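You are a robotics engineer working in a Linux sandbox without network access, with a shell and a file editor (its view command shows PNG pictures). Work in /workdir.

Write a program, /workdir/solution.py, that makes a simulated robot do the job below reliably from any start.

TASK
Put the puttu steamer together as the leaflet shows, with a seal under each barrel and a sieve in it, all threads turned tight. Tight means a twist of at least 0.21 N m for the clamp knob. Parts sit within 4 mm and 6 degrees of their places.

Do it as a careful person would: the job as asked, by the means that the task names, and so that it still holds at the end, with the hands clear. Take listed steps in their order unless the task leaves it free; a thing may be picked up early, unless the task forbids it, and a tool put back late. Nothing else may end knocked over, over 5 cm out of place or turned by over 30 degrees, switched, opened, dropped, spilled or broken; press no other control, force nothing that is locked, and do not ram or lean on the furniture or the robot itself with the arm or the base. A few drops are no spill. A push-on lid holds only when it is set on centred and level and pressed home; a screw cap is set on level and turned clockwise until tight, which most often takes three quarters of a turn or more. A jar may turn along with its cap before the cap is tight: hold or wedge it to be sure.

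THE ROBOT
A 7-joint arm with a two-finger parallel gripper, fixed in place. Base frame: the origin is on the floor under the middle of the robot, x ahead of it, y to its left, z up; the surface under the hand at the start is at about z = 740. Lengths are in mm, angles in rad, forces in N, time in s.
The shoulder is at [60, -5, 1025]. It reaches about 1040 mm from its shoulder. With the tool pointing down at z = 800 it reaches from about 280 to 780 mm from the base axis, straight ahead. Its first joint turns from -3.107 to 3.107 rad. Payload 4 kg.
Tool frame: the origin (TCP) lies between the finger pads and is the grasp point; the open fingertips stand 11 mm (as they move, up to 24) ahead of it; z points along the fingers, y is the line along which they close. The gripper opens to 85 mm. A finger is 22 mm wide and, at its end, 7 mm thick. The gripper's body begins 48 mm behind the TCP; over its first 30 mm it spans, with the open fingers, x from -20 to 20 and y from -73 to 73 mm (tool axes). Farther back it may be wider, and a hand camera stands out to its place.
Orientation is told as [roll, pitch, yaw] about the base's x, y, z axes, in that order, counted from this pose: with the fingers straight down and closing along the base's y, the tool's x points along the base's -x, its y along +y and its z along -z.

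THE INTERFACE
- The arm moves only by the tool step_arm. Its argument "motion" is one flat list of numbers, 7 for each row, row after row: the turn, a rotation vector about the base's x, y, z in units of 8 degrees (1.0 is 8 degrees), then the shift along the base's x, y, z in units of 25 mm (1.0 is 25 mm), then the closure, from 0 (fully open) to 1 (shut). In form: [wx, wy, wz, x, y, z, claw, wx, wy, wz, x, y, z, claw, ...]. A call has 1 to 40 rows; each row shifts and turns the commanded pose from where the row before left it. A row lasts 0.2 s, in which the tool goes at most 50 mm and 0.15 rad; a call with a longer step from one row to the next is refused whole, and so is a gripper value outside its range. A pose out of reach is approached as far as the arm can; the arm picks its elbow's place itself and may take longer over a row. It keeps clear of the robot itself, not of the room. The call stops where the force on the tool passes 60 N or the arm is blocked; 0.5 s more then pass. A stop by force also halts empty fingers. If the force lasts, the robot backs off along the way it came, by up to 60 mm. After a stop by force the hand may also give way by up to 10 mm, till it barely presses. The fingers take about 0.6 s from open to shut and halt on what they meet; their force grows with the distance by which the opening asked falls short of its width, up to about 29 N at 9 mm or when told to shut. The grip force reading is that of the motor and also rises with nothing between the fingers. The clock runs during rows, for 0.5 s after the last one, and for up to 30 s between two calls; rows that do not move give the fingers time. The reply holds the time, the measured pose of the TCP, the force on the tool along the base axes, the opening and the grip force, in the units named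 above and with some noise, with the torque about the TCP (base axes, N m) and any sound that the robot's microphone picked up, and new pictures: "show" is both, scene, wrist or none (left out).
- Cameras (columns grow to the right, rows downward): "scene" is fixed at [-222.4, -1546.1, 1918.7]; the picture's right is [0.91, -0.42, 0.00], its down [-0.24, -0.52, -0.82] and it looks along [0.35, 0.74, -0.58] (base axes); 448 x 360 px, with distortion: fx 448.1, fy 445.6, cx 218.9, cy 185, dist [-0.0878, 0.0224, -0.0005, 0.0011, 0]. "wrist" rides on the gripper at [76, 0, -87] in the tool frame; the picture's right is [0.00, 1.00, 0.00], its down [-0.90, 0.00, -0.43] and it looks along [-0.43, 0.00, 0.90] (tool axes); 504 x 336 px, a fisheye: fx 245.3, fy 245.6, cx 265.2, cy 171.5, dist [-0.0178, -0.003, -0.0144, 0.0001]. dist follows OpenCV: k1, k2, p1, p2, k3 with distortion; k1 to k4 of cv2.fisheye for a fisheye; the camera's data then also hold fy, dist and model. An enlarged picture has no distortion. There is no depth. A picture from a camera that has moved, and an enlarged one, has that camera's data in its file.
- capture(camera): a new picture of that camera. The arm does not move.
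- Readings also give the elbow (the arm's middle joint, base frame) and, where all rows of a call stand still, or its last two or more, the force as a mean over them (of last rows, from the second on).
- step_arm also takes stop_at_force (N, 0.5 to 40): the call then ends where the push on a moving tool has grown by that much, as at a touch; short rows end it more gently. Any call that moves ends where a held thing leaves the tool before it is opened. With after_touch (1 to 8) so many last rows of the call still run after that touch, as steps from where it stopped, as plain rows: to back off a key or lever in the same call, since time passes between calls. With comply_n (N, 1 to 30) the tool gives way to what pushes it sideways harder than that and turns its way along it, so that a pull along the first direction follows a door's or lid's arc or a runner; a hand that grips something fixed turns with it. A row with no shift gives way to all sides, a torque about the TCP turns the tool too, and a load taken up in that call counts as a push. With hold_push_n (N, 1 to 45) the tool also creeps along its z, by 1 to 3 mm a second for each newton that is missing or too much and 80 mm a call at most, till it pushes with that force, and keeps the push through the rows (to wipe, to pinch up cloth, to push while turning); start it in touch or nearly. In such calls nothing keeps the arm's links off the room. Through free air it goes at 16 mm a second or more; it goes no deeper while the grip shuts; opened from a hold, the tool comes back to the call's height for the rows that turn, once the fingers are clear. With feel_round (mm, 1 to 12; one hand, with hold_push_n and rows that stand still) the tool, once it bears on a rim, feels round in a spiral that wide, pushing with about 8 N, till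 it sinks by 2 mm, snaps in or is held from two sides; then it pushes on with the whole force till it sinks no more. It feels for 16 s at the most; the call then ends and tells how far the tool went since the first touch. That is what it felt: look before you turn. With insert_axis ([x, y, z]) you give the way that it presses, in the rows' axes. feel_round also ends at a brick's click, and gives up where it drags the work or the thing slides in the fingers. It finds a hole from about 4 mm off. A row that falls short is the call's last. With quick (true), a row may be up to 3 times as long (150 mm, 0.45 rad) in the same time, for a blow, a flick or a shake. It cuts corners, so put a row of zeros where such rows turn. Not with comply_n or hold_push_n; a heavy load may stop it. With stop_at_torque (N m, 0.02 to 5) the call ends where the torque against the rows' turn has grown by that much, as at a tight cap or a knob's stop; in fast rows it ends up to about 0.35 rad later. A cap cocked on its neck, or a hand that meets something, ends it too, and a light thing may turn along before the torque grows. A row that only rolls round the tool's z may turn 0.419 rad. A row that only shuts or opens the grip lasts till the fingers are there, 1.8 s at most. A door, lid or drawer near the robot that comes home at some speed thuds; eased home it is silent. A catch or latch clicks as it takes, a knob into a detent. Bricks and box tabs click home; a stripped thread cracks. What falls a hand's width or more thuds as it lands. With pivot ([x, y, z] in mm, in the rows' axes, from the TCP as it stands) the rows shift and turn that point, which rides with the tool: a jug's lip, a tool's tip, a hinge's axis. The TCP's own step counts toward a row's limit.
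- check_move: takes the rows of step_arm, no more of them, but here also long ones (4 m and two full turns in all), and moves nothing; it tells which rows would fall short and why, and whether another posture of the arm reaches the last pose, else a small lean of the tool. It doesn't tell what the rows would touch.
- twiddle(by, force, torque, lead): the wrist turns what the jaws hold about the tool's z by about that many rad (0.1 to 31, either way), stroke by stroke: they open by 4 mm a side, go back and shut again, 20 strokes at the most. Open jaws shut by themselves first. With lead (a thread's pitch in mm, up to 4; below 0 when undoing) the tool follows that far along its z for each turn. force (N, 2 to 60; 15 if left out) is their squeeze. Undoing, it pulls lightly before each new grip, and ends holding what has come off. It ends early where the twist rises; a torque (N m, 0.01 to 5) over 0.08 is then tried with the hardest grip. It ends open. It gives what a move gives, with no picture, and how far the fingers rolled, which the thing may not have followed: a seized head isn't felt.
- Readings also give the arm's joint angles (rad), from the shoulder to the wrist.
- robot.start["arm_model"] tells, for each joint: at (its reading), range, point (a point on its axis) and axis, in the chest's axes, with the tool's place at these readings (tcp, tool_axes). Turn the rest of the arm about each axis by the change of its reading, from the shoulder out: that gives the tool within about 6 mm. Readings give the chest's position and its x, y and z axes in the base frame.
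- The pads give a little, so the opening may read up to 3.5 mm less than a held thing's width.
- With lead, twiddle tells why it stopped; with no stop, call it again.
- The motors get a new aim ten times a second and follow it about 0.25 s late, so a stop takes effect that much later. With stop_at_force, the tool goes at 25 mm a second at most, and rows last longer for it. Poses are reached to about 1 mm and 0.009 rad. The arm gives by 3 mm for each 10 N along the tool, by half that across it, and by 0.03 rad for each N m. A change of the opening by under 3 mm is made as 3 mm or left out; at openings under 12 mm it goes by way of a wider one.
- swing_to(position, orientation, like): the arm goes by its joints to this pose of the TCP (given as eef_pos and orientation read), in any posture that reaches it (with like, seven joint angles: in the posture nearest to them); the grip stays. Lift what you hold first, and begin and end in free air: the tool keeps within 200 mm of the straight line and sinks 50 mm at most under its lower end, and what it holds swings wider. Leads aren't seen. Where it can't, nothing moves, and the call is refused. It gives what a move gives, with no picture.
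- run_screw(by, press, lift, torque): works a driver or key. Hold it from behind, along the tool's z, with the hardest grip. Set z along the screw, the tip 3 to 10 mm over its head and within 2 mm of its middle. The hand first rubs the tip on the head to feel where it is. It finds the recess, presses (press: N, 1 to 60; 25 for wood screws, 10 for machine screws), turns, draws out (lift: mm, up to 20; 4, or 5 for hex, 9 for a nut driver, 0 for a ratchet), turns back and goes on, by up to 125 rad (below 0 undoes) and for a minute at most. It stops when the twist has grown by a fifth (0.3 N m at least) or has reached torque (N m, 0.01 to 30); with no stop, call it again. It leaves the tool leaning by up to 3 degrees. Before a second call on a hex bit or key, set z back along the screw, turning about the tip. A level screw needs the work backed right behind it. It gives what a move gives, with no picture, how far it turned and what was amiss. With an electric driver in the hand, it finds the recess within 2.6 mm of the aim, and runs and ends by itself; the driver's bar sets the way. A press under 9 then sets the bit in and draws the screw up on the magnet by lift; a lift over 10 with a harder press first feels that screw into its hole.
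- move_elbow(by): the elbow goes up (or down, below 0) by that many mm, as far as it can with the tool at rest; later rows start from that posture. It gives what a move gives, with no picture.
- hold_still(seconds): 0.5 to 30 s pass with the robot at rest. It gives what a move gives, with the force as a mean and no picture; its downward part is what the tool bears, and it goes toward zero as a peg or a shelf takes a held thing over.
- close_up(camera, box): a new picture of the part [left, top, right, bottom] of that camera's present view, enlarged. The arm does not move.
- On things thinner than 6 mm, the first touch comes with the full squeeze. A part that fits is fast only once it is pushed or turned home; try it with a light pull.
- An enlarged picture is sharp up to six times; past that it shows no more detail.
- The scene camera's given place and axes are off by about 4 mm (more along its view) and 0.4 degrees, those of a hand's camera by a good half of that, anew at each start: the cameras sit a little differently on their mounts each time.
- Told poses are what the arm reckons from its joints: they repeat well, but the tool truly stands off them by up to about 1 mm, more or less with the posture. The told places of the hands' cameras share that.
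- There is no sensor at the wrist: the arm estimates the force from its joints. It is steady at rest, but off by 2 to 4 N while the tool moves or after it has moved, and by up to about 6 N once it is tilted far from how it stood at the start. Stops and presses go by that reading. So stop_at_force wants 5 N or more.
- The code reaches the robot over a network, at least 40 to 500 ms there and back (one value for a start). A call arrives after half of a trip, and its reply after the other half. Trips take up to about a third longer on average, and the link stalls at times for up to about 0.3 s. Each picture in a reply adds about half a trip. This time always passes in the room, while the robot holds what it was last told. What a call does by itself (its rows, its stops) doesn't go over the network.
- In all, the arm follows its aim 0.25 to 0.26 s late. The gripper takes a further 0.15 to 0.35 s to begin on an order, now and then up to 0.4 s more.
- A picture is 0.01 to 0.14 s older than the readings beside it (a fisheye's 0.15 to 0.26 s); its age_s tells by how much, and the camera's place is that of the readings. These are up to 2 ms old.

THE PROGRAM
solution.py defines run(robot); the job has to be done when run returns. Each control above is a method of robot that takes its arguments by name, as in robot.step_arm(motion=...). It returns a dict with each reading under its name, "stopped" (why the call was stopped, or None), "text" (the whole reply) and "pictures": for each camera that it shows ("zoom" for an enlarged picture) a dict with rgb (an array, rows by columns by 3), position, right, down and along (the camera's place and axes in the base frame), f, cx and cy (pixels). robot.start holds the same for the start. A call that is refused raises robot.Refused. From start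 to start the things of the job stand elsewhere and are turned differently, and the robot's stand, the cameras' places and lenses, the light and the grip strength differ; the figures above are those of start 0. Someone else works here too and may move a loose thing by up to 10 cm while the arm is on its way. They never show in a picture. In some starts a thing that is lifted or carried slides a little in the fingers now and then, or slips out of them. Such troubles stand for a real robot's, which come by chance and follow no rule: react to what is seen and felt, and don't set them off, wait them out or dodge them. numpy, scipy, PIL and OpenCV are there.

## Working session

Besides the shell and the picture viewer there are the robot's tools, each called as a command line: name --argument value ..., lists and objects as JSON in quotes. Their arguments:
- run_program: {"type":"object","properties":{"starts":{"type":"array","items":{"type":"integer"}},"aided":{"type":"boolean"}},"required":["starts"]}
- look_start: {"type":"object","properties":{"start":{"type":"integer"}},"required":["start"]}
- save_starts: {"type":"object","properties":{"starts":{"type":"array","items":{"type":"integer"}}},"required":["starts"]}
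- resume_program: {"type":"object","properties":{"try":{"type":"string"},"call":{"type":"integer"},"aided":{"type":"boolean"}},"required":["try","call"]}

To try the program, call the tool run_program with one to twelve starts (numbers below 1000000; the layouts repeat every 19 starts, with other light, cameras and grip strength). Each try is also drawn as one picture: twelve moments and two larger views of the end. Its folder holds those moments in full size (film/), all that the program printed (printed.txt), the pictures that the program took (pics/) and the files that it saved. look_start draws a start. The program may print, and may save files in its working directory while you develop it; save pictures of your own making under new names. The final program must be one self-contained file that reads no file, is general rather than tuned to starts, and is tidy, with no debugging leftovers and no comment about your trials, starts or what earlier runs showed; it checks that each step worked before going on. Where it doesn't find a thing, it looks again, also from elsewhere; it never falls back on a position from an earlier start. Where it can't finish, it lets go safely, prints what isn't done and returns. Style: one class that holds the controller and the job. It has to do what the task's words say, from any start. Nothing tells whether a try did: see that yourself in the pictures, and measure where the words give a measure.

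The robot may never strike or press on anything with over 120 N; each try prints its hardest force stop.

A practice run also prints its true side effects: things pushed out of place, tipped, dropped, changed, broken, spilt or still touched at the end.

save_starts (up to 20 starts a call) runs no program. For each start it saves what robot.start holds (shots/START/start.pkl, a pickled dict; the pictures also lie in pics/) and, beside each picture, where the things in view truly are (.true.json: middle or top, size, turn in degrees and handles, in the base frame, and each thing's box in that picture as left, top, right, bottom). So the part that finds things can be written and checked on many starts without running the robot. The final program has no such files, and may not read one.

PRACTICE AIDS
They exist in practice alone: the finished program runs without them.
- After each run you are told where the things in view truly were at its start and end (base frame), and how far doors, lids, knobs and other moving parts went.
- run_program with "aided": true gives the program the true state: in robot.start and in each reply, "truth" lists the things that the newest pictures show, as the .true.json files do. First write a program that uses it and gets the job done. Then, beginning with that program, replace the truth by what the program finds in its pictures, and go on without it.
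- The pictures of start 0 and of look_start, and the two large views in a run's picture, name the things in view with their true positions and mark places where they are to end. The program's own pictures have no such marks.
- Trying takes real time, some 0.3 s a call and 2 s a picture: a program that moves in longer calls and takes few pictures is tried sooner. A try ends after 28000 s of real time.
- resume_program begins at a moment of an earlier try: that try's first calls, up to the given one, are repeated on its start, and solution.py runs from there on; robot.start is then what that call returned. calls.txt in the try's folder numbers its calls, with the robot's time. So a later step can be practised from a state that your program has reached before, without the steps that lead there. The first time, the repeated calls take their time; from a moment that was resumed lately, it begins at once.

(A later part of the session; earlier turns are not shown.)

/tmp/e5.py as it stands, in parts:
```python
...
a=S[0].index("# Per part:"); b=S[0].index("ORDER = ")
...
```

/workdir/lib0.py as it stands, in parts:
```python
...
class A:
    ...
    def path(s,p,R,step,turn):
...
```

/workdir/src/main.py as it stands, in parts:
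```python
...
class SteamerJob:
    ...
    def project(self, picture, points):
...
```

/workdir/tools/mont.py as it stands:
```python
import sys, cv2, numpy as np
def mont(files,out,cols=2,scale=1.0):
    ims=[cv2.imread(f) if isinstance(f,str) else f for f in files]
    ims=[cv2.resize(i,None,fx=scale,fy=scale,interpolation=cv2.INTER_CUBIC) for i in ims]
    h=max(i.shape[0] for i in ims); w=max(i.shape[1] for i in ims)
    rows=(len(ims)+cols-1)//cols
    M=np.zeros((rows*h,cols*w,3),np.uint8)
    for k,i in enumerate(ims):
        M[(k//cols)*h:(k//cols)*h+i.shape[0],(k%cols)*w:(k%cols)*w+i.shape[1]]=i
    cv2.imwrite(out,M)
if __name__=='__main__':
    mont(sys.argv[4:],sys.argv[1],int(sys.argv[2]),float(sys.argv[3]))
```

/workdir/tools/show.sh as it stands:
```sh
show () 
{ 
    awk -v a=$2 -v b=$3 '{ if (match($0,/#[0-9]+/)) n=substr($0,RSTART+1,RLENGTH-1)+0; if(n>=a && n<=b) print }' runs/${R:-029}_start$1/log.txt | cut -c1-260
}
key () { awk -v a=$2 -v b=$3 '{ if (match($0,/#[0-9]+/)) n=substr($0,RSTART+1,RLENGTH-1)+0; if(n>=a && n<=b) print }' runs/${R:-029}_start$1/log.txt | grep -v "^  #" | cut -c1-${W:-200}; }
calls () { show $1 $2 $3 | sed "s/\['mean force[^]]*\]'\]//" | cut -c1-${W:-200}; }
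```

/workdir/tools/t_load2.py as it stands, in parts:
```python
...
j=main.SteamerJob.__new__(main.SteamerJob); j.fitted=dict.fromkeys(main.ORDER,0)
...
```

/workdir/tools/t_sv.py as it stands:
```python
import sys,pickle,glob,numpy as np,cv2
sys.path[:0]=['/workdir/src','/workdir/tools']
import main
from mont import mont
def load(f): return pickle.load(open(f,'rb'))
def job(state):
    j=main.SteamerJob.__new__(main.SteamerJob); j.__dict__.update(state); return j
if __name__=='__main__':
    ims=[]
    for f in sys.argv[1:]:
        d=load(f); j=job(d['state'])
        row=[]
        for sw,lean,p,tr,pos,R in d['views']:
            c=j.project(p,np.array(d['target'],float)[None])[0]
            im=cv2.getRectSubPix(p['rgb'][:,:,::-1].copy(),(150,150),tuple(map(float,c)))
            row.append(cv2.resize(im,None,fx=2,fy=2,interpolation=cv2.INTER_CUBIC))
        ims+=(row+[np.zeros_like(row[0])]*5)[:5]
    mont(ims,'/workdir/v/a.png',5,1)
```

run_program --starts '[0,1,2,3,4,7,8,11]' --aided true

```text
start 0: the program ran to its end; ended at 1262 s after 570 calls; force stops 0; side effects: pt knob2 on the floor; picture: runs/035_start0/film.png
truly, at the start (base frame, mm): boiler gasket middle [477.0, -374.0, 744.0], turned -85.0 degrees; nozzle deck middle [493.0, 147.0, 755.0], turned -92.0 degrees; vent weight middle [398.0, 292.0, 756.0], turned 91.0 degrees; nozzle seal middle [254.0, 10.0, 744.0], turned 114.0 degrees; puttu barrel middle [646.0, 410.0, 808.0], turned -137.0 degrees; barrel sieve middle [276.0, -597.0, 792.0], turned -146.0 degrees; barrel lid middle [406.0, -570.0, 756.0], turned 168.0 degrees; nozzle seal middle [503.0, 334.0, 744.0], turned 52.0 degrees; puttu barrel middle [354.0, 355.0, 808.0], turned 47.0 degrees; barrel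 sieve middle [664.0, -484.0, 792.0], turned -1.0 degrees; barrel lid middle [251.0, -240.0, 756.0], turned 65.0 degrees; nozzle seal middle [288.0, 151.0, 744.0], turned 31.0 degrees; puttu barrel middle [614.0, 314.0, 808.0], turned -88.0 degrees; barrel sieve middle [350.0, -718.0, 792.0], turned -7.0 degrees; barrel lid middle [578.0, -632.0, 756.0], turned -31.0 degrees; clamp knob middle [614.0, -100.0, 751.0], turned 140.0 degrees
truly, at the end (base frame, mm): boiler gasket middle [450.0, -120.0, 819.0], turned -102.0 degrees; nozzle deck middle [457.0, -108.0, 839.0], turned 150.0 degrees; vent weight middle [398.0, 292.0, 756.0], turned 91.0 degrees; nozzle seal middle [254.0, 10.0, 744.0], turned 114.0 degrees; puttu barrel middle [646.0, 410.0, 808.0], turned -137.0 degrees; barrel sieve middle [276.0, -597.0, 792.0], turned -146.0 degrees; barrel lid middle [406.0, -570.0, 756.0], turned 168.0 degrees; nozzle seal middle [503.0, 334.0, 744.0], turned 52.0 degrees; puttu barrel middle [354.0, 355.0, 808.0], turned 47.0 degrees; barrel sieve middle [664.0, -484.0, 792.0], turned -1.0 degrees; barrel lid middle [251.0, -240.0, 756.0], turned 65.0 degrees; nozzle seal middle [288.0, 151.0, 744.0], turned 31.0 degrees; puttu barrel middle [614.0, 314.0, 808.0], turned -88.0 degrees; barrel sieve middle [350.0, -718.0, 792.0], turned -7.0 degrees; barrel lid middle [578.0, -632.0, 756.0], turned -31.0 degrees; clamp knob middle [614.0, -100.0, 751.0], turned 140.0 degrees
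(forced) the knob left the fingers
the knob is not where it was
the knob is not where it was
the knob is not where it was
the knob is not where it was
the knob is not where it was
the knob is not where it was
the knob is not where it was
no way on after 8 tries
not done: 3 x seal, 3 x lid, 3 x sieve, 1 x weight, 3 x knob, 3 x barrel, tightening the knobs

start 1: the program ran to its end; ended at 2025 s after 1029 calls; force stops 0; side effects: none; picture: runs/035_start1/film.png
truly, at the start (base frame, mm): boiler gasket middle [653.0, -386.0, 744.0], turned -94.0 degrees; nozzle deck middle [576.0, 155.0, 755.0], turned -90.0 degrees; vent weight middle [346.0, -12.0, 756.0], turned 92.0 degrees; nozzle seal middle [410.0, 64.0, 744.0], turned -76.0 degrees; puttu barrel middle [434.0, 352.0, 808.0], turned -34.0 degrees; barrel sieve middle [359.0, -559.0, 792.0], turned 108.0 degrees; barrel lid middle [484.0, -690.0, 756.0], turned -139.0 degrees; nozzle seal middle [394.0, 180.0, 744.0], turned -98.0 degrees; puttu barrel middle [821.0, 240.0, 808.0], turned -49.0 degrees; barrel sieve middle [545.0, -568.0, 792.0], turned 115.0 degrees; barrel lid middle [459.0, -493.0, 756.0], turned -69.0 degrees; nozzle seal middle [394.0, 261.0, 744.0], turned -96.0 degrees; puttu barrel middle [493.0, 439.0, 808.0], turned 6.0 degrees; barrel sieve middle [697.0, -573.0, 792.0], turned 155.0 degrees; barrel lid middle [349.0, -664.0, 756.0], turned 110.0 degrees; clamp knob middle [385.0, -294.0, 751.0], turned 73.0 degrees
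truly, at the end (base frame, mm): boiler gasket middle [550.0, -129.0, 819.0], turned -140.0 degrees; nozzle deck middle [536.0, -128.0, 839.0], turned -95.0 degrees; vent weight middle [550.0, -129.0, 852.0], turned 64.0 degrees; nozzle seal middle [518.0, -174.0, 832.0], turned -67.0 degrees; puttu barrel middle [413.0, 80.0, 766.0], turned -78.0 degrees; barrel sieve middle [359.0, -559.0, 792.0], turned 108.0 degrees; barrel lid middle [484.0, -690.0, 756.0], turned -139.0 degrees; nozzle seal middle [527.0, -80.0, 832.0], turned -57.0 degrees; puttu barrel middle [821.0, 240.0, 808.0], turned -49.0 degrees; barrel sieve middle [545.0, -568.0, 792.0], turned 115.0 degrees; barrel lid middle [459.0, -493.0, 756.0], turned -69.0 degrees; nozzle seal middle [603.0, -134.0, 832.0], turned -148.0 degrees; puttu barrel middle [493.0, 439.0, 808.0], turned 6.0 degrees; barrel sieve middle [697.0, -573.0, 792.0], turned 155.0 degrees; barrel lid middle [349.0, -664.0, 756.0], turned 110.0 degrees; clamp knob middle [437.0, -120.0, 841.0], turned -70.0 degrees
(forced) the deck left the fingers
the deck had to be set upright
the knob does not sit right
(forced) the seal left the fingers
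the seal had to be set upright
(forced) the barrel left the fingers
the barrel had to be set upright
the barrel had to be set upright
the barrel had to be set upright
the barrel had to be set upright
the barrel had to be set upright
the barrel had to be set upright
the barrel had to be set upright
no way on after 8 tries
not done: 3 x lid, 3 x sieve, 3 x barrel

start 2: the program ran to its end; ended at 767 s after 353 calls; force stops 0; side effects: none; picture: runs/035_start2/film.png
truly, at the start (base frame, mm): boiler gasket middle [140.0, -604.0, 744.0], turned -134.0 degrees; nozzle deck middle [520.0, -185.0, 755.0], turned -135.0 degrees; vent weight middle [510.0, -378.0, 756.0], turned -10.0 degrees; nozzle seal middle [220.0, -182.0, 744.0], turned -156.0 degrees; puttu barrel middle [742.0, -275.0, 808.0], turned 22.0 degrees; barrel sieve middle [-90.0, -651.0, 792.0], turned -169.0 degrees; barrel lid middle [-31.0, -563.0, 756.0], turned -132.0 degrees; nozzle seal middle [321.0, -139.0, 744.0], turned -173.0 degrees; puttu barrel middle [683.0, -39.0, 808.0], turned -143.0 degrees; barrel sieve middle [74.0, -443.0, 792.0], turned -5.0 degrees; barrel lid middle [120.0, -819.0, 756.0], turned -12.0 degrees; nozzle seal middle [530.0, 56.0, 744.0], turned -60.0 degrees; puttu barrel middle [648.0, -382.0, 808.0], turned 37.0 degrees; barrel sieve middle [238.0, -758.0, 792.0], turned -60.0 degrees; barrel lid middle [-56.0, -771.0, 756.0], turned -76.0 degrees; clamp knob middle [-116.0, -533.0, 751.0], turned 173.0 degrees
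truly, at the end (base frame, mm): nozzle deck middle [317.0, -400.0, 839.0], turned 105.0 degrees; vent weight middle [510.0, -378.0, 756.0], turned -10.0 degrees; nozzle seal middle [220.0, -182.0, 744.0], turned -156.0 degrees; puttu barrel middle [742.0, -275.0, 808.0], turned 22.0 degrees; barrel sieve middle [-90.0, -651.0, 792.0], turned -169.0 degrees; barrel lid middle [-31.0, -563.0, 756.0], turned -132.0 degrees; nozzle seal middle [321.0, -139.0, 744.0], turned -173.0 degrees; puttu barrel middle [683.0, -39.0, 808.0], turned -143.0 degrees; barrel sieve middle [74.0, -443.0, 792.0], turned -5.0 degrees; barrel lid middle [120.0, -819.0, 756.0], turned -12.0 degrees; nozzle seal middle [530.0, 56.0, 744.0], turned -60.0 degrees; puttu barrel middle [648.0, -382.0, 808.0], turned 37.0 degrees; barrel sieve middle [238.0, -758.0, 792.0], turned -60.0 degrees; barrel lid middle [-56.0, -771.0, 756.0], turned -76.0 degrees; clamp knob middle [-116.0, -533.0, 751.0], turned 173.0 degrees; clamp knob middle [108.0, -328.0, 751.0], turned -176.0 degrees
(forced) the knob left the fingers
the fingers met something on their way to the knob
the fingers met something on their way to the knob
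the fingers met something on their way to the knob
the fingers met something on their way to the knob
the fingers met something on their way to the knob
the fingers met something on their way to the knob
the fingers met something on their way to the knob
no way on after 8 tries
not done: 3 x seal, 3 x lid, 3 x sieve, 1 x weight, 3 x knob, 3 x barrel, tightening the knobs

start 3: the program ran to its end; ended at 1313 s after 661 calls; force stops 0; side effects: none; picture: runs/035_start3/film.png
truly, at the start (base frame, mm): boiler gasket middle [174.0, -608.0, 744.0], turned 133.0 degrees; nozzle deck middle [714.0, -258.0, 755.0], turned 137.0 degrees; vent weight middle [258.0, -298.0, 756.0], turned -141.0 degrees; nozzle seal middle [364.0, -149.0, 744.0], turned 74.0 degrees; puttu barrel middle [525.0, -72.0, 808.0], turned 174.0 degrees; barrel sieve middle [14.0, -691.0, 792.0], turned -32.0 degrees; barrel lid middle [103.0, -469.0, 756.0], turned -125.0 degrees; nozzle seal middle [595.0, 13.0, 744.0], turned 30.0 degrees; puttu barrel middle [815.0, -36.0, 808.0], turned -108.0 degrees; barrel sieve middle [141.0, -875.0, 792.0], turned 89.0 degrees; barrel lid middle [-159.0, -699.0, 756.0], turned 58.0 degrees; nozzle seal middle [469.0, -210.0, 744.0], turned 22.0 degrees; puttu barrel middle [686.0, 57.0, 808.0], turned 53.0 degrees; barrel sieve middle [324.0, -842.0, 792.0], turned 7.0 degrees; barrel lid middle [-75.0, -653.0, 756.0], turned 21.0 degrees; clamp knob middle [29.0, -563.0, 751.0], turned -138.0 degrees
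truly, at the end (base frame, mm): boiler gasket middle [375.0, -403.0, 820.0], turned 150.0 degrees; nozzle deck middle [388.0, -400.0, 839.0], turned 105.0 degrees; vent weight middle [258.0, -298.0, 756.0], turned -141.0 degrees; nozzle seal middle [364.0, -149.0, 744.0], turned 74.0 degrees; puttu barrel middle [525.0, -72.0, 808.0], turned 174.0 degrees; barrel sieve middle [14.0, -691.0, 792.0], turned -32.0 degrees; barrel lid middle [104.0, -469.0, 756.0], turned -125.0 degrees; nozzle seal middle [595.0, 13.0, 744.0], turned 30.0 degrees; puttu barrel middle [815.0, -36.0, 808.0], turned -108.0 degrees; barrel sieve middle [141.0, -875.0, 792.0], turned 89.0 degrees; barrel lid middle [-159.0, -699.0, 756.0], turned 58.0 degrees; nozzle seal middle [468.0, -211.0, 744.0], turned 22.0 degrees; puttu barrel middle [686.0, 57.0, 808.0], turned 53.0 degrees; barrel sieve middle [324.0, -842.0, 792.0], turned 7.0 degrees; barrel lid middle [-75.0, -653.0, 756.0], turned 21.0 degrees; clamp knob middle [29.0, -563.0, 751.0], turned -138.0 degrees
(forced) the gasket left the fingers
the gasket had to be set upright
(forced) the deck left the fingers
the deck had to be set upright
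(forced) the knob left the fingers
the knob had to be set upright
the fingers missed the knob
the knob had to be set upright
the knob had to be set upright
the knob had to be set upright
the knob had to be set upright
the knob had to be set upright
no way on after 8 tries
not done: 3 x seal, 3 x lid, 3 x sieve, 1 x weight, 3 x knob, 3 x barrel, tightening the knobs

start 4: the program ran to its end; ended at 1575 s after 696 calls; force stops 0; side effects: none; picture: runs/035_start4/film.png
truly, at the start (base frame, mm): boiler gasket middle [577.0, -329.0, 744.0], turned 172.0 degrees; nozzle deck middle [560.0, 191.0, 755.0], turned -91.0 degrees; vent weight middle [371.0, 212.0, 756.0], turned 160.0 degrees; nozzle seal middle [369.0, 137.0, 744.0], turned 163.0 degrees; puttu barrel middle [479.0, 375.0, 808.0], turned -70.0 degrees; barrel sieve middle [537.0, -533.0, 792.0], turned -80.0 degrees; barrel lid middle [381.0, -296.0, 756.0], turned 68.0 degrees; nozzle seal middle [388.0, 290.0, 744.0], turned 167.0 degrees; puttu barrel middle [593.0, 441.0, 808.0], turned 10.0 degrees; barrel sieve middle [452.0, -609.0, 792.0], turned -9.0 degrees; barrel lid middle [602.0, -628.0, 756.0], turned 87.0 degrees; nozzle seal middle [373.0, 449.0, 744.0], turned -66.0 degrees; puttu barrel middle [763.0, 327.0, 808.0], turned 39.0 degrees; barrel sieve middle [672.0, -494.0, 792.0], turned 45.0 degrees; barrel lid middle [371.0, -626.0, 756.0], turned 82.0 degrees; clamp knob middle [345.0, -464.0, 751.0], turned -9.0 degrees
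truly, at the end (base frame, mm): boiler gasket middle [549.0, -69.0, 819.0], turned -118.0 degrees; nozzle deck middle [535.0, -70.0, 839.0], turned -90.0 degrees; vent weight middle [575.0, 228.0, 751.0], turned -80.0 degrees; nozzle seal middle [369.0, 137.0, 744.0], turned 163.0 degrees; puttu barrel middle [479.0, 375.0, 808.0], turned -70.0 degrees; barrel sieve middle [537.0, -533.0, 792.0], turned -80.0 degrees; barrel lid middle [381.0, -296.0, 756.0], turned 68.0 degrees; nozzle seal middle [388.0, 290.0, 744.0], turned 167.0 degrees; puttu barrel middle [593.0, 441.0, 808.0], turned 10.0 degrees; barrel sieve middle [452.0, -609.0, 792.0], turned -9.0 degrees; barrel lid middle [602.0, -628.0, 756.0], turned 87.0 degrees; nozzle seal middle [373.0, 449.0, 744.0], turned -66.0 degrees; puttu barrel middle [763.0, 327.0, 808.0], turned 39.0 degrees; barrel sieve middle [672.0, -494.0, 792.0], turned 45.0 degrees; barrel lid middle [371.0, -626.0, 756.0], turned 82.0 degrees; clamp knob middle [606.0, -169.0, 840.0], turned -97.0 degrees
(forced) the knob left the fingers
the knob had to be set upright
(forced) the weight left the fingers
the weight had to be set upright
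the weight had to be set upright
the weight had to be set upright
the weight had to be set upright
the weight had to be set upright
the weight had to be set upright
the weight had to be set upright
no way on after 8 tries
not done: 3 x seal, 3 x lid, 3 x sieve, 1 x weight, 3 x barrel

start 7: the program ran to its end; ended at 2330 s after 1116 calls; force stops 0; side effects: none; picture: runs/035_start7/film.png
truly, at the start (base frame, mm): boiler gasket middle [457.0, -452.0, 744.0], turned 1.0 degrees; nozzle deck middle [461.0, 130.0, 755.0], turned -82.0 degrees; vent weight middle [272.0, -102.0, 756.0], turned 147.0 degrees; nozzle seal middle [263.0, 286.0, 744.0], turned -155.0 degrees; puttu barrel middle [273.0, 201.0, 808.0], turned -131.0 degrees; barrel sieve middle [483.0, -761.0, 792.0], turned 140.0 degrees; barrel lid middle [489.0, -613.0, 756.0], turned 44.0 degrees; nozzle seal middle [274.0, 44.0, 744.0], turned -105.0 degrees; puttu barrel middle [727.0, 159.0, 808.0], turned 115.0 degrees; barrel sieve middle [310.0, -638.0, 792.0], turned -172.0 degrees; barrel lid middle [343.0, -759.0, 756.0], turned -154.0 degrees; nozzle seal middle [437.0, 403.0, 744.0], turned -41.0 degrees; puttu barrel middle [588.0, 336.0, 808.0], turned -24.0 degrees; barrel sieve middle [739.0, -431.0, 792.0], turned 103.0 degrees; barrel lid middle [269.0, -488.0, 756.0], turned -61.0 degrees; clamp knob middle [253.0, -305.0, 751.0], turned 69.0 degrees
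truly, at the end (base frame, mm): boiler gasket middle [451.0, -169.0, 819.0], turned -2.0 degrees; nozzle deck middle [457.0, -181.0, 839.0], turned 29.0 degrees; vent weight middle [451.0, -169.0, 852.0], turned 118.0 degrees; nozzle seal middle [505.0, -170.0, 832.0], turned 123.0 degrees; puttu barrel middle [314.0, 225.0, 766.0], turned 132.0 degrees; barrel sieve middle [483.0, -761.0, 792.0], turned 140.0 degrees; barrel lid middle [489.0, -613.0, 756.0], turned 44.0 degrees; nozzle seal middle [422.0, -216.0, 832.0], turned 169.0 degrees; puttu barrel middle [727.0, 159.0, 808.0], turned 115.0 degrees; barrel sieve middle [310.0, -638.0, 792.0], turned -172.0 degrees; barrel lid middle [343.0, -759.0, 756.0], turned -154.0 degrees; nozzle seal middle [423.0, -122.0, 832.0], turned -105.0 degrees; puttu barrel middle [588.0, 336.0, 808.0], turned -24.0 degrees; barrel sieve middle [739.0, -431.0, 792.0], turned 103.0 degrees; barrel lid middle [269.0, -488.0, 756.0], turned -61.0 degrees; clamp knob middle [506.0, -268.0, 840.0], turned -106.0 degrees
(forced) the gasket left the fingers
the gasket had to be set upright
(forced) the deck left the fingers
the deck had to be set upright
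(forced) the knob left the fingers
the knob had to be set upright
(forced) the seal left the fingers
(forced) the barrel left the fingers
the barrel had to be set upright
the barrel had to be set upright
the barrel had to be set upright
the barrel had to be set upright
the barrel had to be set upright
the barrel had to be set upright
the barrel had to be set upright
no way on after 8 tries
not done: 3 x lid, 3 x sieve, 3 x barrel

start 8: the program ran to its end; ended at 1187 s after 568 calls; force stops 0; side effects: none; picture: runs/035_start8/film.png
truly, at the start (base frame, mm): boiler gasket middle [508.0, -284.0, 744.0], turned -86.0 degrees; nozzle deck middle [493.0, 245.0, 755.0], turned -90.0 degrees; vent weight middle [241.0, 186.0, 756.0], turned -46.0 degrees; nozzle seal middle [268.0, 112.0, 744.0], turned 106.0 degrees; puttu barrel middle [331.0, 383.0, 808.0], turned -85.0 degrees; barrel sieve middle [602.0, -524.0, 792.0], turned -108.0 degrees; barrel lid middle [380.0, -463.0, 756.0], turned 41.0 degrees; nozzle seal middle [306.0, 204.0, 744.0], turned -79.0 degrees; puttu barrel middle [519.0, 540.0, 808.0], turned -133.0 degrees; barrel sieve middle [525.0, -442.0, 792.0], turned 37.0 degrees; barrel lid middle [279.0, -544.0, 756.0], turned -173.0 degrees; nozzle seal middle [336.0, 520.0, 744.0], turned -166.0 degrees; puttu barrel middle [524.0, 423.0, 808.0], turned 9.0 degrees; barrel sieve middle [762.0, -405.0, 792.0], turned 45.0 degrees; barrel lid middle [488.0, -571.0, 756.0], turned 6.0 degrees; clamp knob middle [265.0, -154.0, 751.0], turned -78.0 degrees
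truly, at the end (base frame, mm): boiler gasket middle [450.0, -21.0, 819.0], turned -10.0 degrees; nozzle deck middle [436.0, -21.0, 839.0], turned -90.0 degrees; vent weight middle [241.0, 186.0, 756.0], turned -46.0 degrees; nozzle seal middle [268.0, 112.0, 744.0], turned 106.0 degrees; puttu barrel middle [331.0, 383.0, 808.0], turned -85.0 degrees; barrel sieve middle [602.0, -524.0, 792.0], turned -108.0 degrees; barrel lid middle [380.0, -463.0, 756.0], turned 41.0 degrees; nozzle seal middle [306.0, 204.0, 744.0], turned -79.0 degrees; puttu barrel middle [519.0, 540.0, 808.0], turned -133.0 degrees; barrel sieve middle [525.0, -442.0, 792.0], turned 37.0 degrees; barrel lid middle [279.0, -544.0, 756.0], turned -173.0 degrees; nozzle seal middle [336.0, 520.0, 744.0], turned -166.0 degrees; puttu barrel middle [524.0, 423.0, 808.0], turned 9.0 degrees; barrel sieve middle [762.0, -405.0, 792.0], turned 45.0 degrees; barrel lid middle [488.0, -571.0, 756.0], turned 6.0 degrees; clamp knob middle [506.0, -120.0, 840.0], turned -174.0 degrees
the knob is not where it was
(forced) the knob left the fingers
the knob had to be set upright
the knob had to be set upright
the knob had to be set upright
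the knob had to be set upright
the knob had to be set upright
the knob had to be set upright
the knob had to be set upright
no way on after 8 tries
not done: 3 x seal, 3 x lid, 3 x sieve, 1 x weight, 1 x knob, 3 x barrel, tightening the knobs

start 11: the program ran to its end; ended at 1269 s after 552 calls; force stops 0; side effects: none; picture: runs/035_start11/film.png
truly, at the start (base frame, mm): boiler gasket middle [683.0, -392.0, 744.0], turned 74.0 degrees; nozzle deck middle [476.0, 205.0, 755.0], turned -90.0 degrees; vent weight middle [325.0, -282.0, 756.0], turned 29.0 degrees; nozzle seal middle [304.0, 146.0, 744.0], turned 148.0 degrees; puttu barrel middle [389.0, 486.0, 808.0], turned -103.0 degrees; barrel sieve middle [294.0, -552.0, 792.0], turned 178.0 degrees; barrel lid middle [245.0, -365.0, 756.0], turned 62.0 degrees; nozzle seal middle [361.0, 386.0, 744.0], turned 34.0 degrees; puttu barrel middle [686.0, 380.0, 808.0], turned 109.0 degrees; barrel sieve middle [409.0, -459.0, 792.0], turned -42.0 degrees; barrel lid middle [475.0, -601.0, 756.0], turned 70.0 degrees; nozzle seal middle [292.0, 267.0, 744.0], turned 149.0 degrees; puttu barrel middle [480.0, 382.0, 808.0], turned 3.0 degrees; barrel sieve middle [486.0, -494.0, 792.0], turned 12.0 degrees; barrel lid middle [412.0, -333.0, 756.0], turned 93.0 degrees; clamp knob middle [325.0, -334.0, 751.0], turned 125.0 degrees
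truly, at the end (base frame, mm): boiler gasket middle [448.0, -69.0, 819.0], turned 18.0 degrees; nozzle deck middle [435.0, -69.0, 839.0], turned -90.0 degrees; vent weight middle [325.0, -282.0, 756.0], turned 29.0 degrees; nozzle seal middle [304.0, 146.0, 744.0], turned 148.0 degrees; puttu barrel middle [389.0, 486.0, 808.0], turned -103.0 degrees; barrel sieve middle [294.0, -552.0, 792.0], turned 178.0 degrees; barrel lid middle [247.0, -363.0, 756.0], turned 63.0 degrees; nozzle seal middle [361.0, 386.0, 744.0], turned 34.0 degrees; puttu barrel middle [686.0, 380.0, 808.0], turned 109.0 degrees; barrel sieve middle [409.0, -459.0, 792.0], turned -42.0 degrees; barrel lid middle [475.0, -601.0, 756.0], turned 70.0 degrees; nozzle seal middle [292.0, 267.0, 744.0], turned 149.0 degrees; puttu barrel middle [480.0, 382.0, 808.0], turned 3.0 degrees; barrel sieve middle [486.0, -494.0, 792.0], turned 12.0 degrees; barrel lid middle [412.0, -333.0, 756.0], turned 93.0 degrees; clamp knob middle [505.0, -169.0, 840.0], turned 40.0 degrees
the deck is not where it was
(forced) the knob left the fingers
the knob had to be set upright
the knob had to be set upright
the knob had to be set upright
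the arm fell short
the knob had to be set upright
the knob had to be set upright
the arm fell short
no way on after 8 tries
not done: 3 x seal, 3 x lid, 3 x sieve, 1 x weight, 1 x knob, 3 x barrel, tightening the knobs
```

```bash
cd /workdir; . tools/show.sh; R=035; for s in 1 4 8 3 11; do echo == $s; W=170 key $s 0 2000 | grep "MATCH\|PLAN_RES\|SET_DOWN\|DROP\|fell short" | sed 's/array//; s/  */ /g; s/ t[0-9.]* / /' | tail -21 | head -13; done
```

```text
== 1
MATCH_STRAY #646 ('barrel', 4, 'score 0.91', ([471.42, -1.85, 766.05]), 90, [([473.0, 0.0, 766.0], 90)])
PLAN_RESCUE #648 ('barrel', ([ 0.05, 438.73, 778.91, 3.84, -0.3 , -0. ]), 51)
SET_DOWN #659 [ 0.26 543.43 804.9 3.14 -0.5 -0.01]
MATCH_STRAY #700 ('barrel', 4, 'score 0.96', ([545.8 , 116.42, 766.05]), 90, [([546.0, 116.0, 765.0], 90)])
PLAN_RESCUE #706 ('barrel', ([ 0.23, 443.92, 778.51, 3.21, 0.4 , -0. ]), 51)
SET_DOWN #717 [ 0.25 400.04 881.99 3.14 -0.5 -0. ]
MATCH_STRAY #758 ('barrel', 4, 'score 0.90', ([428.42, 91.51, 766.05]), 90, [([429.0, 91.0, 766.0], 90)])
PLAN_RESCUE #764 ('barrel', ([ 0.24, 326.44, 779.31, 3.16, 0.2 , 0. ]), 51)
SET_DOWN #775 [ 0.21 338.68 867.61 3.14 -0.5 -0.01]
MATCH_STRAY #830 ('barrel', 4, 'score 0.93', ([412.48, 73.76, 766.05]), 90, [([412.0, 73.0, 766.0], 90)])
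PLAN_RESCUE #832 ('barrel', ([ 0.2 , 306.97, 779.31, 3.18, 0.2 , -0. ]), 51)
SET_DOWN #843 [ 0.22 339.05 868.05 3.14 -0.5 0. ]
MATCH_STRAY #884 ('barrel', 4, 'score 0.93', ([415.28, 78.27, 766.05]), 90, [([416.0, 78.0, 766.0], 90)])
== 4
MATCH_STRAY #377 ('weight', 4, 'score 0.86', ([531.7 , -24.14, 870.15]), 54, [([534.0, -31.0, 870.0], 0)])
PLAN_RESCUE #383 ('weight', ([ -0.07, 476.01, 885.05, 2.05, -0.5 , 0. ]), 22)
SET_DOWN #394 [ 0.42 532.81 791.3 3.14 0.44 0. ]
MATCH_STRAY #423 ('weight', 4, 'score 1.09', ([565.32, 230.93, 751.01]), 90, [([565.0, 231.0, 751.0], 90)])
PLAN_RESCUE #425 ('weight', ([ 0.43, 547.45, 767.82, 3.13, 0.5 , -0. ]), 22)
SET_DOWN #436 [ 0.4 537.57 795.04 3.14 -0.5 0. ]
MATCH_STRAY #465 ('weight', 4, 'score 1.11', ([535.42, 189.96, 751.01]), 90, [([535.0, 190.0, 751.0], 90)])
PLAN_RESCUE #471 ('weight', ([ 0.38, 503.96, 767.82, 3.32, 0.5 , 0. ]), 22)
SET_DOWN #482 [ 0.42 515.88 796.67 3.14 -0.5 -0. ]
MATCH_STRAY #513 ('weight', 4, 'score 1.09', ([493.48, 189.23, 751.01]), 90, [([493.0, 189.0, 751.0], 90)])
PLAN_RESCUE #521 ('weight', ([ 0.41, 466.39, 767.87, 3.22, 0.4 , -0. ]), 22)
SET_DOWN #532 [ 0.44 492.46 796.77 3.14 -0.5 0. ]
MATCH_STRAY #563 ('weight', 4, 'score 1.17', ([478.46, 197.34, 751.01]), 90, [([478.0, 197.0, 751.0], 89)])
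== 8
MATCH_STRAY #259 ('knob', 4, 'score 1.15', ([ 457.32, -170.31, 751.02]), 180, [([506.0, -120.0, 840.0], 0), ([458.0, -170.0, 751.0], 180)])
PLAN_RESCUE #267 ('knob', ([ -0.42, 435.57, 767.4 , 2.01, -0.5 , 0. ]), 30)
SET_DOWN #278 [ -0.68 494.59 793.59 3.14 0.5 0. ]
MATCH_STRAY #313 ('knob', 4, 'score 0.46', ([ 446.61, -315.67, 755.01]), 90, [])
PLAN_RESCUE #319 ('knob', ([ -0.69, 490.25, 769.49, 3.24, 0.5 , 0. ]), 30)
SET_DOWN #330 [ -0.68 475.32 792.97 3.82 -0.5 0. ]
MATCH_STRAY #361 ('knob', 4, 'score 1.12', ([ 425. , -296.41, 751.02]), 180, [])
PLAN_RESCUE #367 ('knob', ([ -0.68, 477.94, 767.4 , 3.35, -0.5 , -0. ]), 30)
SET_DOWN #378 [ -0.68 493.78 793.45 3.14 0.5 -0. ]
MATCH_STRAY #411 ('knob', 4, 'score 1.12', ([ 478.33, -340.5 , 751.02]), 180, [])
PLAN_RESCUE #413 ('knob', ([ -0.67, 543.6 , 767.4 , 4.15, -0.5 , -0. ]), 30)
SET_DOWN #424 [ -0.62 534.6 792.98 3.14 0.5 -0.01]
MATCH_STRAY #449 ('knob', 4, 'score 1.14', ([ 534.48, -335.39, 751.02]), 180, [])
== 3
DROP ('knob', 0) #291 4 of 14 [ 202.2 -339. 878.7]
MATCH_STRAY #327 ('knob', 4, 'score 1.10', ([ 202.67, -293.4 , 751.02]), 180, [])
PLAN_RESCUE #333 ('knob', ([ -1.14, 326.47, 767.4 , 1.61, -0.5 , 0. ]), 30)
SET_DOWN #344 [ -1.28 446.96 793.9 4.59 0.5 -0. ]
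MATCH_STRAY #381 ('knob', 4, 'score 1.09', ([ 233.73, -416.86, 751.02]), 180, [])
PLAN_RESCUE #389 ('knob', ([ -1.19, 447.73, 767.4 , 1.07, -0.5 , 0. ]), 30)
MATCH_STRAY #436 ('knob', 4, 'score 1.07', ([ 220.54, -327.1 , 751.02]), 180, [])
PLAN_RESCUE #438 ('knob', ([ -1.14, 366.04, 767.4 , 1.79, -0.5 , -0. ]), 30)
SET_DOWN #449 [ -1.27 446.92 793.29 4.59 0.5 -0. ]
MATCH_STRAY #484 ('knob', 4, 'score 1.06', ([ 240.92, -425.3 , 751.02]), 180, [])
PLAN_RESCUE #486 ('knob', ([ -1.18, 457.95, 767.4 , 1.01, -0.5 , 0. ]), 30)
SET_DOWN #497 [ -1.27 446.46 793.67 4.59 0.5 0. ]
MATCH_STRAY #532 ('knob', 4, 'score 1.04', ([ 234.96, -415.19, 751.02]), 180, [])
== 11
MATCH_STRAY #263 ('knob', 4, 'score 0.56', ([ 219.19, -422.04, 755.01]), 90, [])
PLAN_RESCUE #265 ('knob', ([ -1.22, 444.2 , 769.49, 0.7 , -0.5 , 0. ]), 30)
SET_DOWN #276 [ -1.06 495.98 792.2 3.14 0.5 -0. ]
MATCH_STRAY #305 ('knob', 4, 'score 1.11', ([ 312.02, -435.81, 751.02]), 180, [])
PLAN_RESCUE #311 ('knob', ([ -1.06, 497.3 , 767.4 , 0.69, -0.5 , 0. ]), 30)
SET_DOWN #322 [ -1.06 493.7 792.6 3.14 0.5 -0.01]
MATCH_STRAY #351 ('knob', 4, 'score 0.47', ([ 308.75, -432.58, 755.01]), 90, [])
PLAN_RESCUE #357 ('knob', ([ -1.05, 490.11, 769.49, 3.07, 0.5 , -0. ]), 30)
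SET_DOWN #368 [ -0.58 590.18 794.17 3.82 -0.5 -0. ]
MATCH_STRAY #393 ('knob', 4, 'score 1.10', ([ 551.3 , -323.14, 751.02]), 180, [])
PLAN_RESCUE #395 ('knob', ([ -0.59, 593.61, 767.4 , 2.36, -0.5 , 0. ]), 30)
PRINT the arm fell short
MATCH_STRAY #422 ('knob', 4, 'score 1.11', ([ 551.2 , -323.72, 751.02]), 180, [])
```

```bash
cd /workdir; . tools/show.sh; R=035; for s in 0 2; do echo == $s; W=170 key $s 0 2000 | grep "MATCH\|PLAN_RES\|SET_DOWN\|DROP\|fell short\|pick_knob" | sed 's/array//; s/  */ /g; s/ t[0-9.]* / /' | head -9; done; grep -m1 -B5 "met something" runs/035_start2/log.txt | cut -c1-200;  grep -m1 -B5 "fell short" runs/035_start11/log.txt | cut -c1-250; grep ELBOW runs/035_start1/log.txt | head -8 | cut -c1-200; grep -c ELBOW runs/035*/log.txt; grep -B3 "does not sit" runs/035_start1/log.txt | cut -c1-200
```

```text
== 0
FIT 017_pick_knob #100 share 0.86 at [ 340.13 -295.27 740. ] d [-1.12 0.98 0. ] [0. 0. 0.] 
DROP ('knob', 0) #105 12 of 15 [ 326.6 -115. 894.8]
MATCH_STRAY #151 ('knob', 4, 'score -0.09', ([359.54, -92.39, 837.38]), 24, [])
MATCH_STRAY #159 ('knob', 4, 'score 0.11', ([ 433.59, -236.27, 769.42]), 15, [])
FIT 019_pick_knob #166 share 0.16 at [ 331.45 -130.01 740. ] d [12.7 -8.76 0. ] [0. 0. 0.] 
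MATCH_STRAY #195 ('knob', 4, 'score -0.13', ([360.29, -87.26, 841.09]), 29, [])
MATCH_STRAY #207 ('knob', 4, 'score 0.21', ([194.47, 12.07, 755.01]), 90, [])
MATCH_STRAY #215 ('knob', 4, 'score 0.13', ([ 435.58, -236.18, 767.46]), 17, [])
FIT 021_pick_knob #220 share 0.18 at [ 331.5 -129.91 740. ] d [12.75 -8.66 0. ] [0. 0. 0.] 
== 2
FIT 017_pick_knob #80 share 0.75 at [ 201.61 -269.92 740. ] d [-2.14 1.33 0. ] [0. 0. 0.] 
DROP ('knob', 0) #85 9 of 12 [ 217.5 -314.1 895.1]
MATCH_STRAY #111 ('knob', 4, 'score 0.42', ([ 125.3 , -322.53, 755.01]), 90, [])
PLAN_RESCUE #113 ('knob', ([ -1.37, 324.87, 771.18, 3.32, 0.2 , -0. ]), 30)
MATCH_STRAY #142 ('knob', 4, 'score 0.45', ([ 124.81, -322.95, 755.01]), 90, [])
PLAN_RESCUE #144 ('knob', ([ -1.37, 325.16, 771.18, 3.3 , 0.2 , 0. ]), 30)
MATCH_STRAY #175 ('knob', 4, 'score 0.45', ([ 133.51, -317.84, 755.01]), 90, [])
PLAN_RESCUE #181 ('knob', ([ -1.34, 321.95, 771.18, 3.17, 0.2 , 0. ]), 30)
MATCH_STRAY #214 ('knob', 4, 'score 0.41', ([ 135.71, -316.95, 755.01]), 90, [])
PLAN_RESCUE #113 t240.9 ('knob', array([ -1.37, 324.87, 771.18,   3.32,   0.2 ,  -0.  ]), 30)
  #114 t242.9 rows2  p[297.3, -390.9, 1004.6] F[-3.9, -1.1, -1.0] T0.27 w85.1 j7 0.038 e[98, -60, 1440] ['mean force: [-3.92, -1.06, -1.0]']
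  #115 t247.0 rows13  p[119.2, -306.7, 830.0] F[-2.4, -0.7, -0.5] T0.11 w46.5 j7 0.548 e[79, -131, 1424] ['mean force: [-2.23, -0.88, -1.48]']
  #116 t248.3 rows2 {'stop_at_force': 9} p[119.5, -308.0, 830.1] F[-1.0, -0.3, -1.1] T0.03 w46.5 j7 0.548 e[79, -132, 1424] 
  #117 t251.4 rows14 {'stop_at_force': 9} p[123.0, -315.9, 787.8] F[-0.8, -0.4, 0.7] T0.07 w46.5 j7 0.579 e[72, -195, 1398] ['stopped in row 11: the force on the tool changed by as much as was asked; 
PRINT the fingers met something on their way to the knob
  #394 t920.7 rows24  p[434.1, -65.9, 1005.1] F[0.2, -0.6, -0.5] T0.08 w84.7 j7 -0.01 e[56, -5, 1446] ['mean force: [0.07, -0.4, -0.6]']
FIT 031_locate_deck_deck #395 share 0.64 at [448.35 -68.9  824.  ] d [-0.25 -0.36  0.  ] [0.  0.  0.1] err [-0.25  0.09  0.  ]
PLAN_RESCUE #395 t920.7 ('knob', array([ -0.59, 593.61, 767.4 ,   2.36,  -0.5 ,   0.  ]), 30)
  #396 t922.7 rows2  p[434.1, -65.9, 1005.0] F[0.1, -0.6, -0.5] T0.08 w84.7 j7 -0.01 e[56, -5, 1446] ['mean force: [0.13, -0.6, -0.51]']
  #397 t927.2 rows19  p[543.2, -348.8, 913.9] F[-0.6, 0.3, -1.8] T-0.1 w46.1 j7 -0.668 e[348, -275, 1162] ['out of reach, approached as far as the arm can: row 14 (row 14: joint 6 at its end (1 is at the shoulder); sho']
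PRINT the arm fell short
ELBOW #81 t153.2 [60.1, -8.0, 1445.9] [185.4, -430.5, 1109.2] [-0.56, 0.0, 0.74, 1.749, -0.003, 0.955, 0.016] None
ELBOW #83 t156.2 [60.1, -8.0, 1445.9] [185.4, -430.5, 1109.1] [-0.56, 0.0, 0.74, 1.749, -0.003, 0.955, 0.016] None
ELBOW #85 t159.2 [60.1, -8.0, 1445.9] [185.4, -430.5, 1109.1] [-0.56, 0.0, 0.74, 1.749, -0.003, 0.955, 0.016] None
ELBOW #87 t162.2 [60.1, -8.0, 1445.9] [185.4, -430.5, 1109.2] [-0.56, 0.0, 0.74, 1.749, -0.003, 0.955, 0.016] None
ELBOW #89 t165.2 [60.1, -8.0, 1445.9] [185.4, -430.5, 1109.1] [-0.56, 0.0, 0.74, 1.749, -0.003, 0.955, 0.016] None
ELBOW #149 t290.0 [73.0, -0.0, 1444.9] [298.2, 380.3, 1108.8] [0.492, 0.035, -0.532, 1.723, 0.028, 0.946, -0.017] None
ELBOW #151 t293.0 [70.1, 2.1, 1445.2] [298.3, 380.4, 1108.7] [0.775, 0.024, -0.237, 1.73, 0.009, 0.946, -0.003] None
ELBOW #232 t486.4 [181.0, -91.0, 1418.0] [432.1, -111.6, 921.2] [-0.606, 0.374, -0.412, 1.874, 0.183, 0.932, -0.18] None
runs/035_start0/log.txt:69
runs/035_start1/log.txt:67
runs/035_start11/log.txt:45
runs/035_start2/log.txt:27
runs/035_start3/log.txt:75
runs/035_start4/log.txt:52
runs/035_start7/log.txt:78
runs/035_start8/log.txt:43
ELBOW #234 t488.8 [188.0, -61.9, 1421.2] [432.1, -111.6, 921.1] [-0.414, 0.346, -0.155, 1.881, 0.066, 0.922, -0.063] None
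  #235 t490.8 rows7  p[408.2, -104.9, 915.1] F[-0.8, -0.8, -0.8] T-0.09 w85.2 j7 -0.051 e[104, -27, 1442] ['mean force: [-0.49, -0.66, -1.0]']
FIT 023_sits_knob #236 share 0.36 at [ 436.68 -119.1   830.43] d [ 4.02 -7.22  1.23] [0. 0. 0.] err [-0.32  0.9   0.43]
PRINT the knob does not sit right
```

```bash
cd /workdir; . tools/show.sh; R=035; calls 1 186 232 | cut -c1-130 | awk 'NR<14 || NR%3==0'; python3 - <<'EOF'
import sys; sys.path[:0]=['/workdir/tools','/workdir/src']
from t_sv import load,job
from mont import mont
import cv2,glob,numpy as np
ims=[]
for f,c in [('035_start8/stray_313_knob',[446.6,-315.7,755]),('035_start11/stray_263_knob',[219,-422,755]),('035_start11/stray_351_knob',[308.75,-432.6,755]),('035_start2/stray_111_knob',[125,-322,755]),('035_start8/stray_259_knob',[457,-170,751])]:
    d=load(f'runs/{f}.pkl'); j=job(d['state'])
    for v in d['views']:
        p=v[2]; q=j.project(p,np.array([c],float))[0]
        im=cv2.getRectSubPix(p['rgb'][:,:,::-1].copy(),(70,70),tuple(map(float,q))); im=np.clip(im*1.8,0,255).astype(np.uint8)
        ims.append(cv2.resize(im,None,fx=3.5,fy=3.5,interpolation=cv2.INTER_CUBIC))
mont(ims,'v/a.png',4,1)
EOF
```

```text
FIT 020_sight_seat_stud #186 share 0.58 at [ 436.4 -119.9  740. ] d [-1.12 -0.54  0.  ] [0. 0. 0.] 
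FIT 021_measure_load_knob #187 share 0.80 at [ 425.66 -118.98  867.05] d [ 0.1  -0.32  2.25] [0. 0. 0.] err [ 0.66 -0.98 -0.95]
  #188 t366.9 rows3  p[436.0, -119.4, 894.6] F[-0.5, 0.3, -0.9] T0.08 w29.5 j7 0.314 e[215, -42, 1414] 
  #189 t368.2 rows3  p[436.0, -119.5, 878.3] F[-1.3, -0.3, -0.4] T0.13 w29.5 j7 0.318 e[226, -45, 1409] 
  #190 t370.4 rows11 {'stop_at_force': 7} p[436.2, -120.0, 869.1] F[-1.3, -0.6, 0.8] T0.04 w29.5 j7 0.321 e[232, -47, 1406] ['stop
  #191 t380.4 rows5 {'hold_push_n': 7, 'feel_round': 3, 'insert_axis': [0, 0, -1]} p[432.5, -111.5, 862.8] F[-9.4, -2.8, 8.9] T0.1
INSERT #191 t380.4 ('knob', np.float64(94.9), array([0., 0.]))
  #192 t381.8 rows1  p[432.5, -111.5, 862.8] F[-0.8, -1.6, -0.1] T0.17 w42.8 j7 0.291 e[235, -44, 1405] 
  #193 t383.0 rows3  p[436.5, -111.6, 860.1] F[-1.0, -1.4, -0.3] T0.1 w42.5 j7 0.295 e[237, -45, 1404] 
  #194 t385.3 rows7  p[437.2, -111.7, 860.2] F[-0.5, 0.3, 0.0] T0.05 w42.5 j7 1.393 e[220, -331, 1230] 
  #195 t386.7 rows1  p[435.3, -112.1, 860.3] F[-4.3, -0.8, 0.1] T0.02 w30.0 j7 1.391 e[221, -330, 1231] 
  #196 t391.5 rows21  p[439.1, -112.2, 859.5] F[3.3, -1.0, -0.2] T0.05 w30.0 j7 -2.52 e[229, -74, 1403] 
  #197 t393.1 rows1  p[439.2, -112.3, 859.5] F[-1.6, -0.8, 0.0] T0.01 w42.0 j7 -2.524 e[230, -74, 1403] 
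  #199 t399.3 rows14  p[430.3, -111.2, 863.5] F[-0.1, -1.2, -0.4] T0.0 w42.0 j7 1.309 e[227, -351, 1187] 
  #202 t407.4 rows1  p[426.4, -108.9, 863.4] F[-0.5, -0.8, -0.6] T-0.05 w42.0 j7 -2.559 e[220, -78, 1406] 
  #205 t415.3 rows1  p[435.3, -114.5, 861.2] F[-2.6, -1.5, 0.1] T0.02 w30.0 j7 1.374 e[221, -336, 1221] 
  #208 t422.6 rows3  p[430.9, -111.3, 861.0] F[1.6, -1.2, -0.6] T0.03 w42.5 j7 -2.539 e[223, -80, 1405] 
  #211 t434.0 rows21  p[427.8, -110.7, 860.8] F[-5.7, 1.5, -0.9] T0.05 w29.5 j7 -2.52 e[225, -70, 1405] 
  #214 t441.5 rows14  p[435.3, -112.5, 861.0] F[-1.4, -0.2, -0.1] T-0.04 w42.0 j7 1.295 e[235, -354, 1171] 
  #217 t449.6 rows1  p[439.0, -113.9, 860.6] F[-1.5, 0.0, 0.3] T0.11 w42.0 j7 -2.604 e[224, -90, 1402] 
  #220 t457.1 rows1  p[430.4, -109.9, 860.8] F[1.8, -0.3, 0.6] T0.04 w29.5 j7 1.3 e[230, -358, 1168] 
  #223 t464.9 rows3  p[434.8, -111.9, 857.7] F[-4.2, 3.0, 0.5] T0.04 w42.8 j7 -2.531 e[229, -78, 1402] 
  #226 t475.7 rows18  p[439.7, -114.7, 857.1] F[2.6, -0.6, -1.7] T0.03 w30.0 j7 -1.976 e[225, -99, 1399] 
  #229 t483.4 rows17  p[431.8, -111.3, 921.0] F[-0.5, -0.2, -1.2] T-0.01 w84.8 j7 -0.367 e[173, -137, 1406] 
ELBOW #232 t486.4 [181.0, -91.0, 1418.0] [432.1, -111.6, 921.2] [-0.606, 0.374, -0.412, 1.874, 0.183, 0.932, -0.18] None
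```

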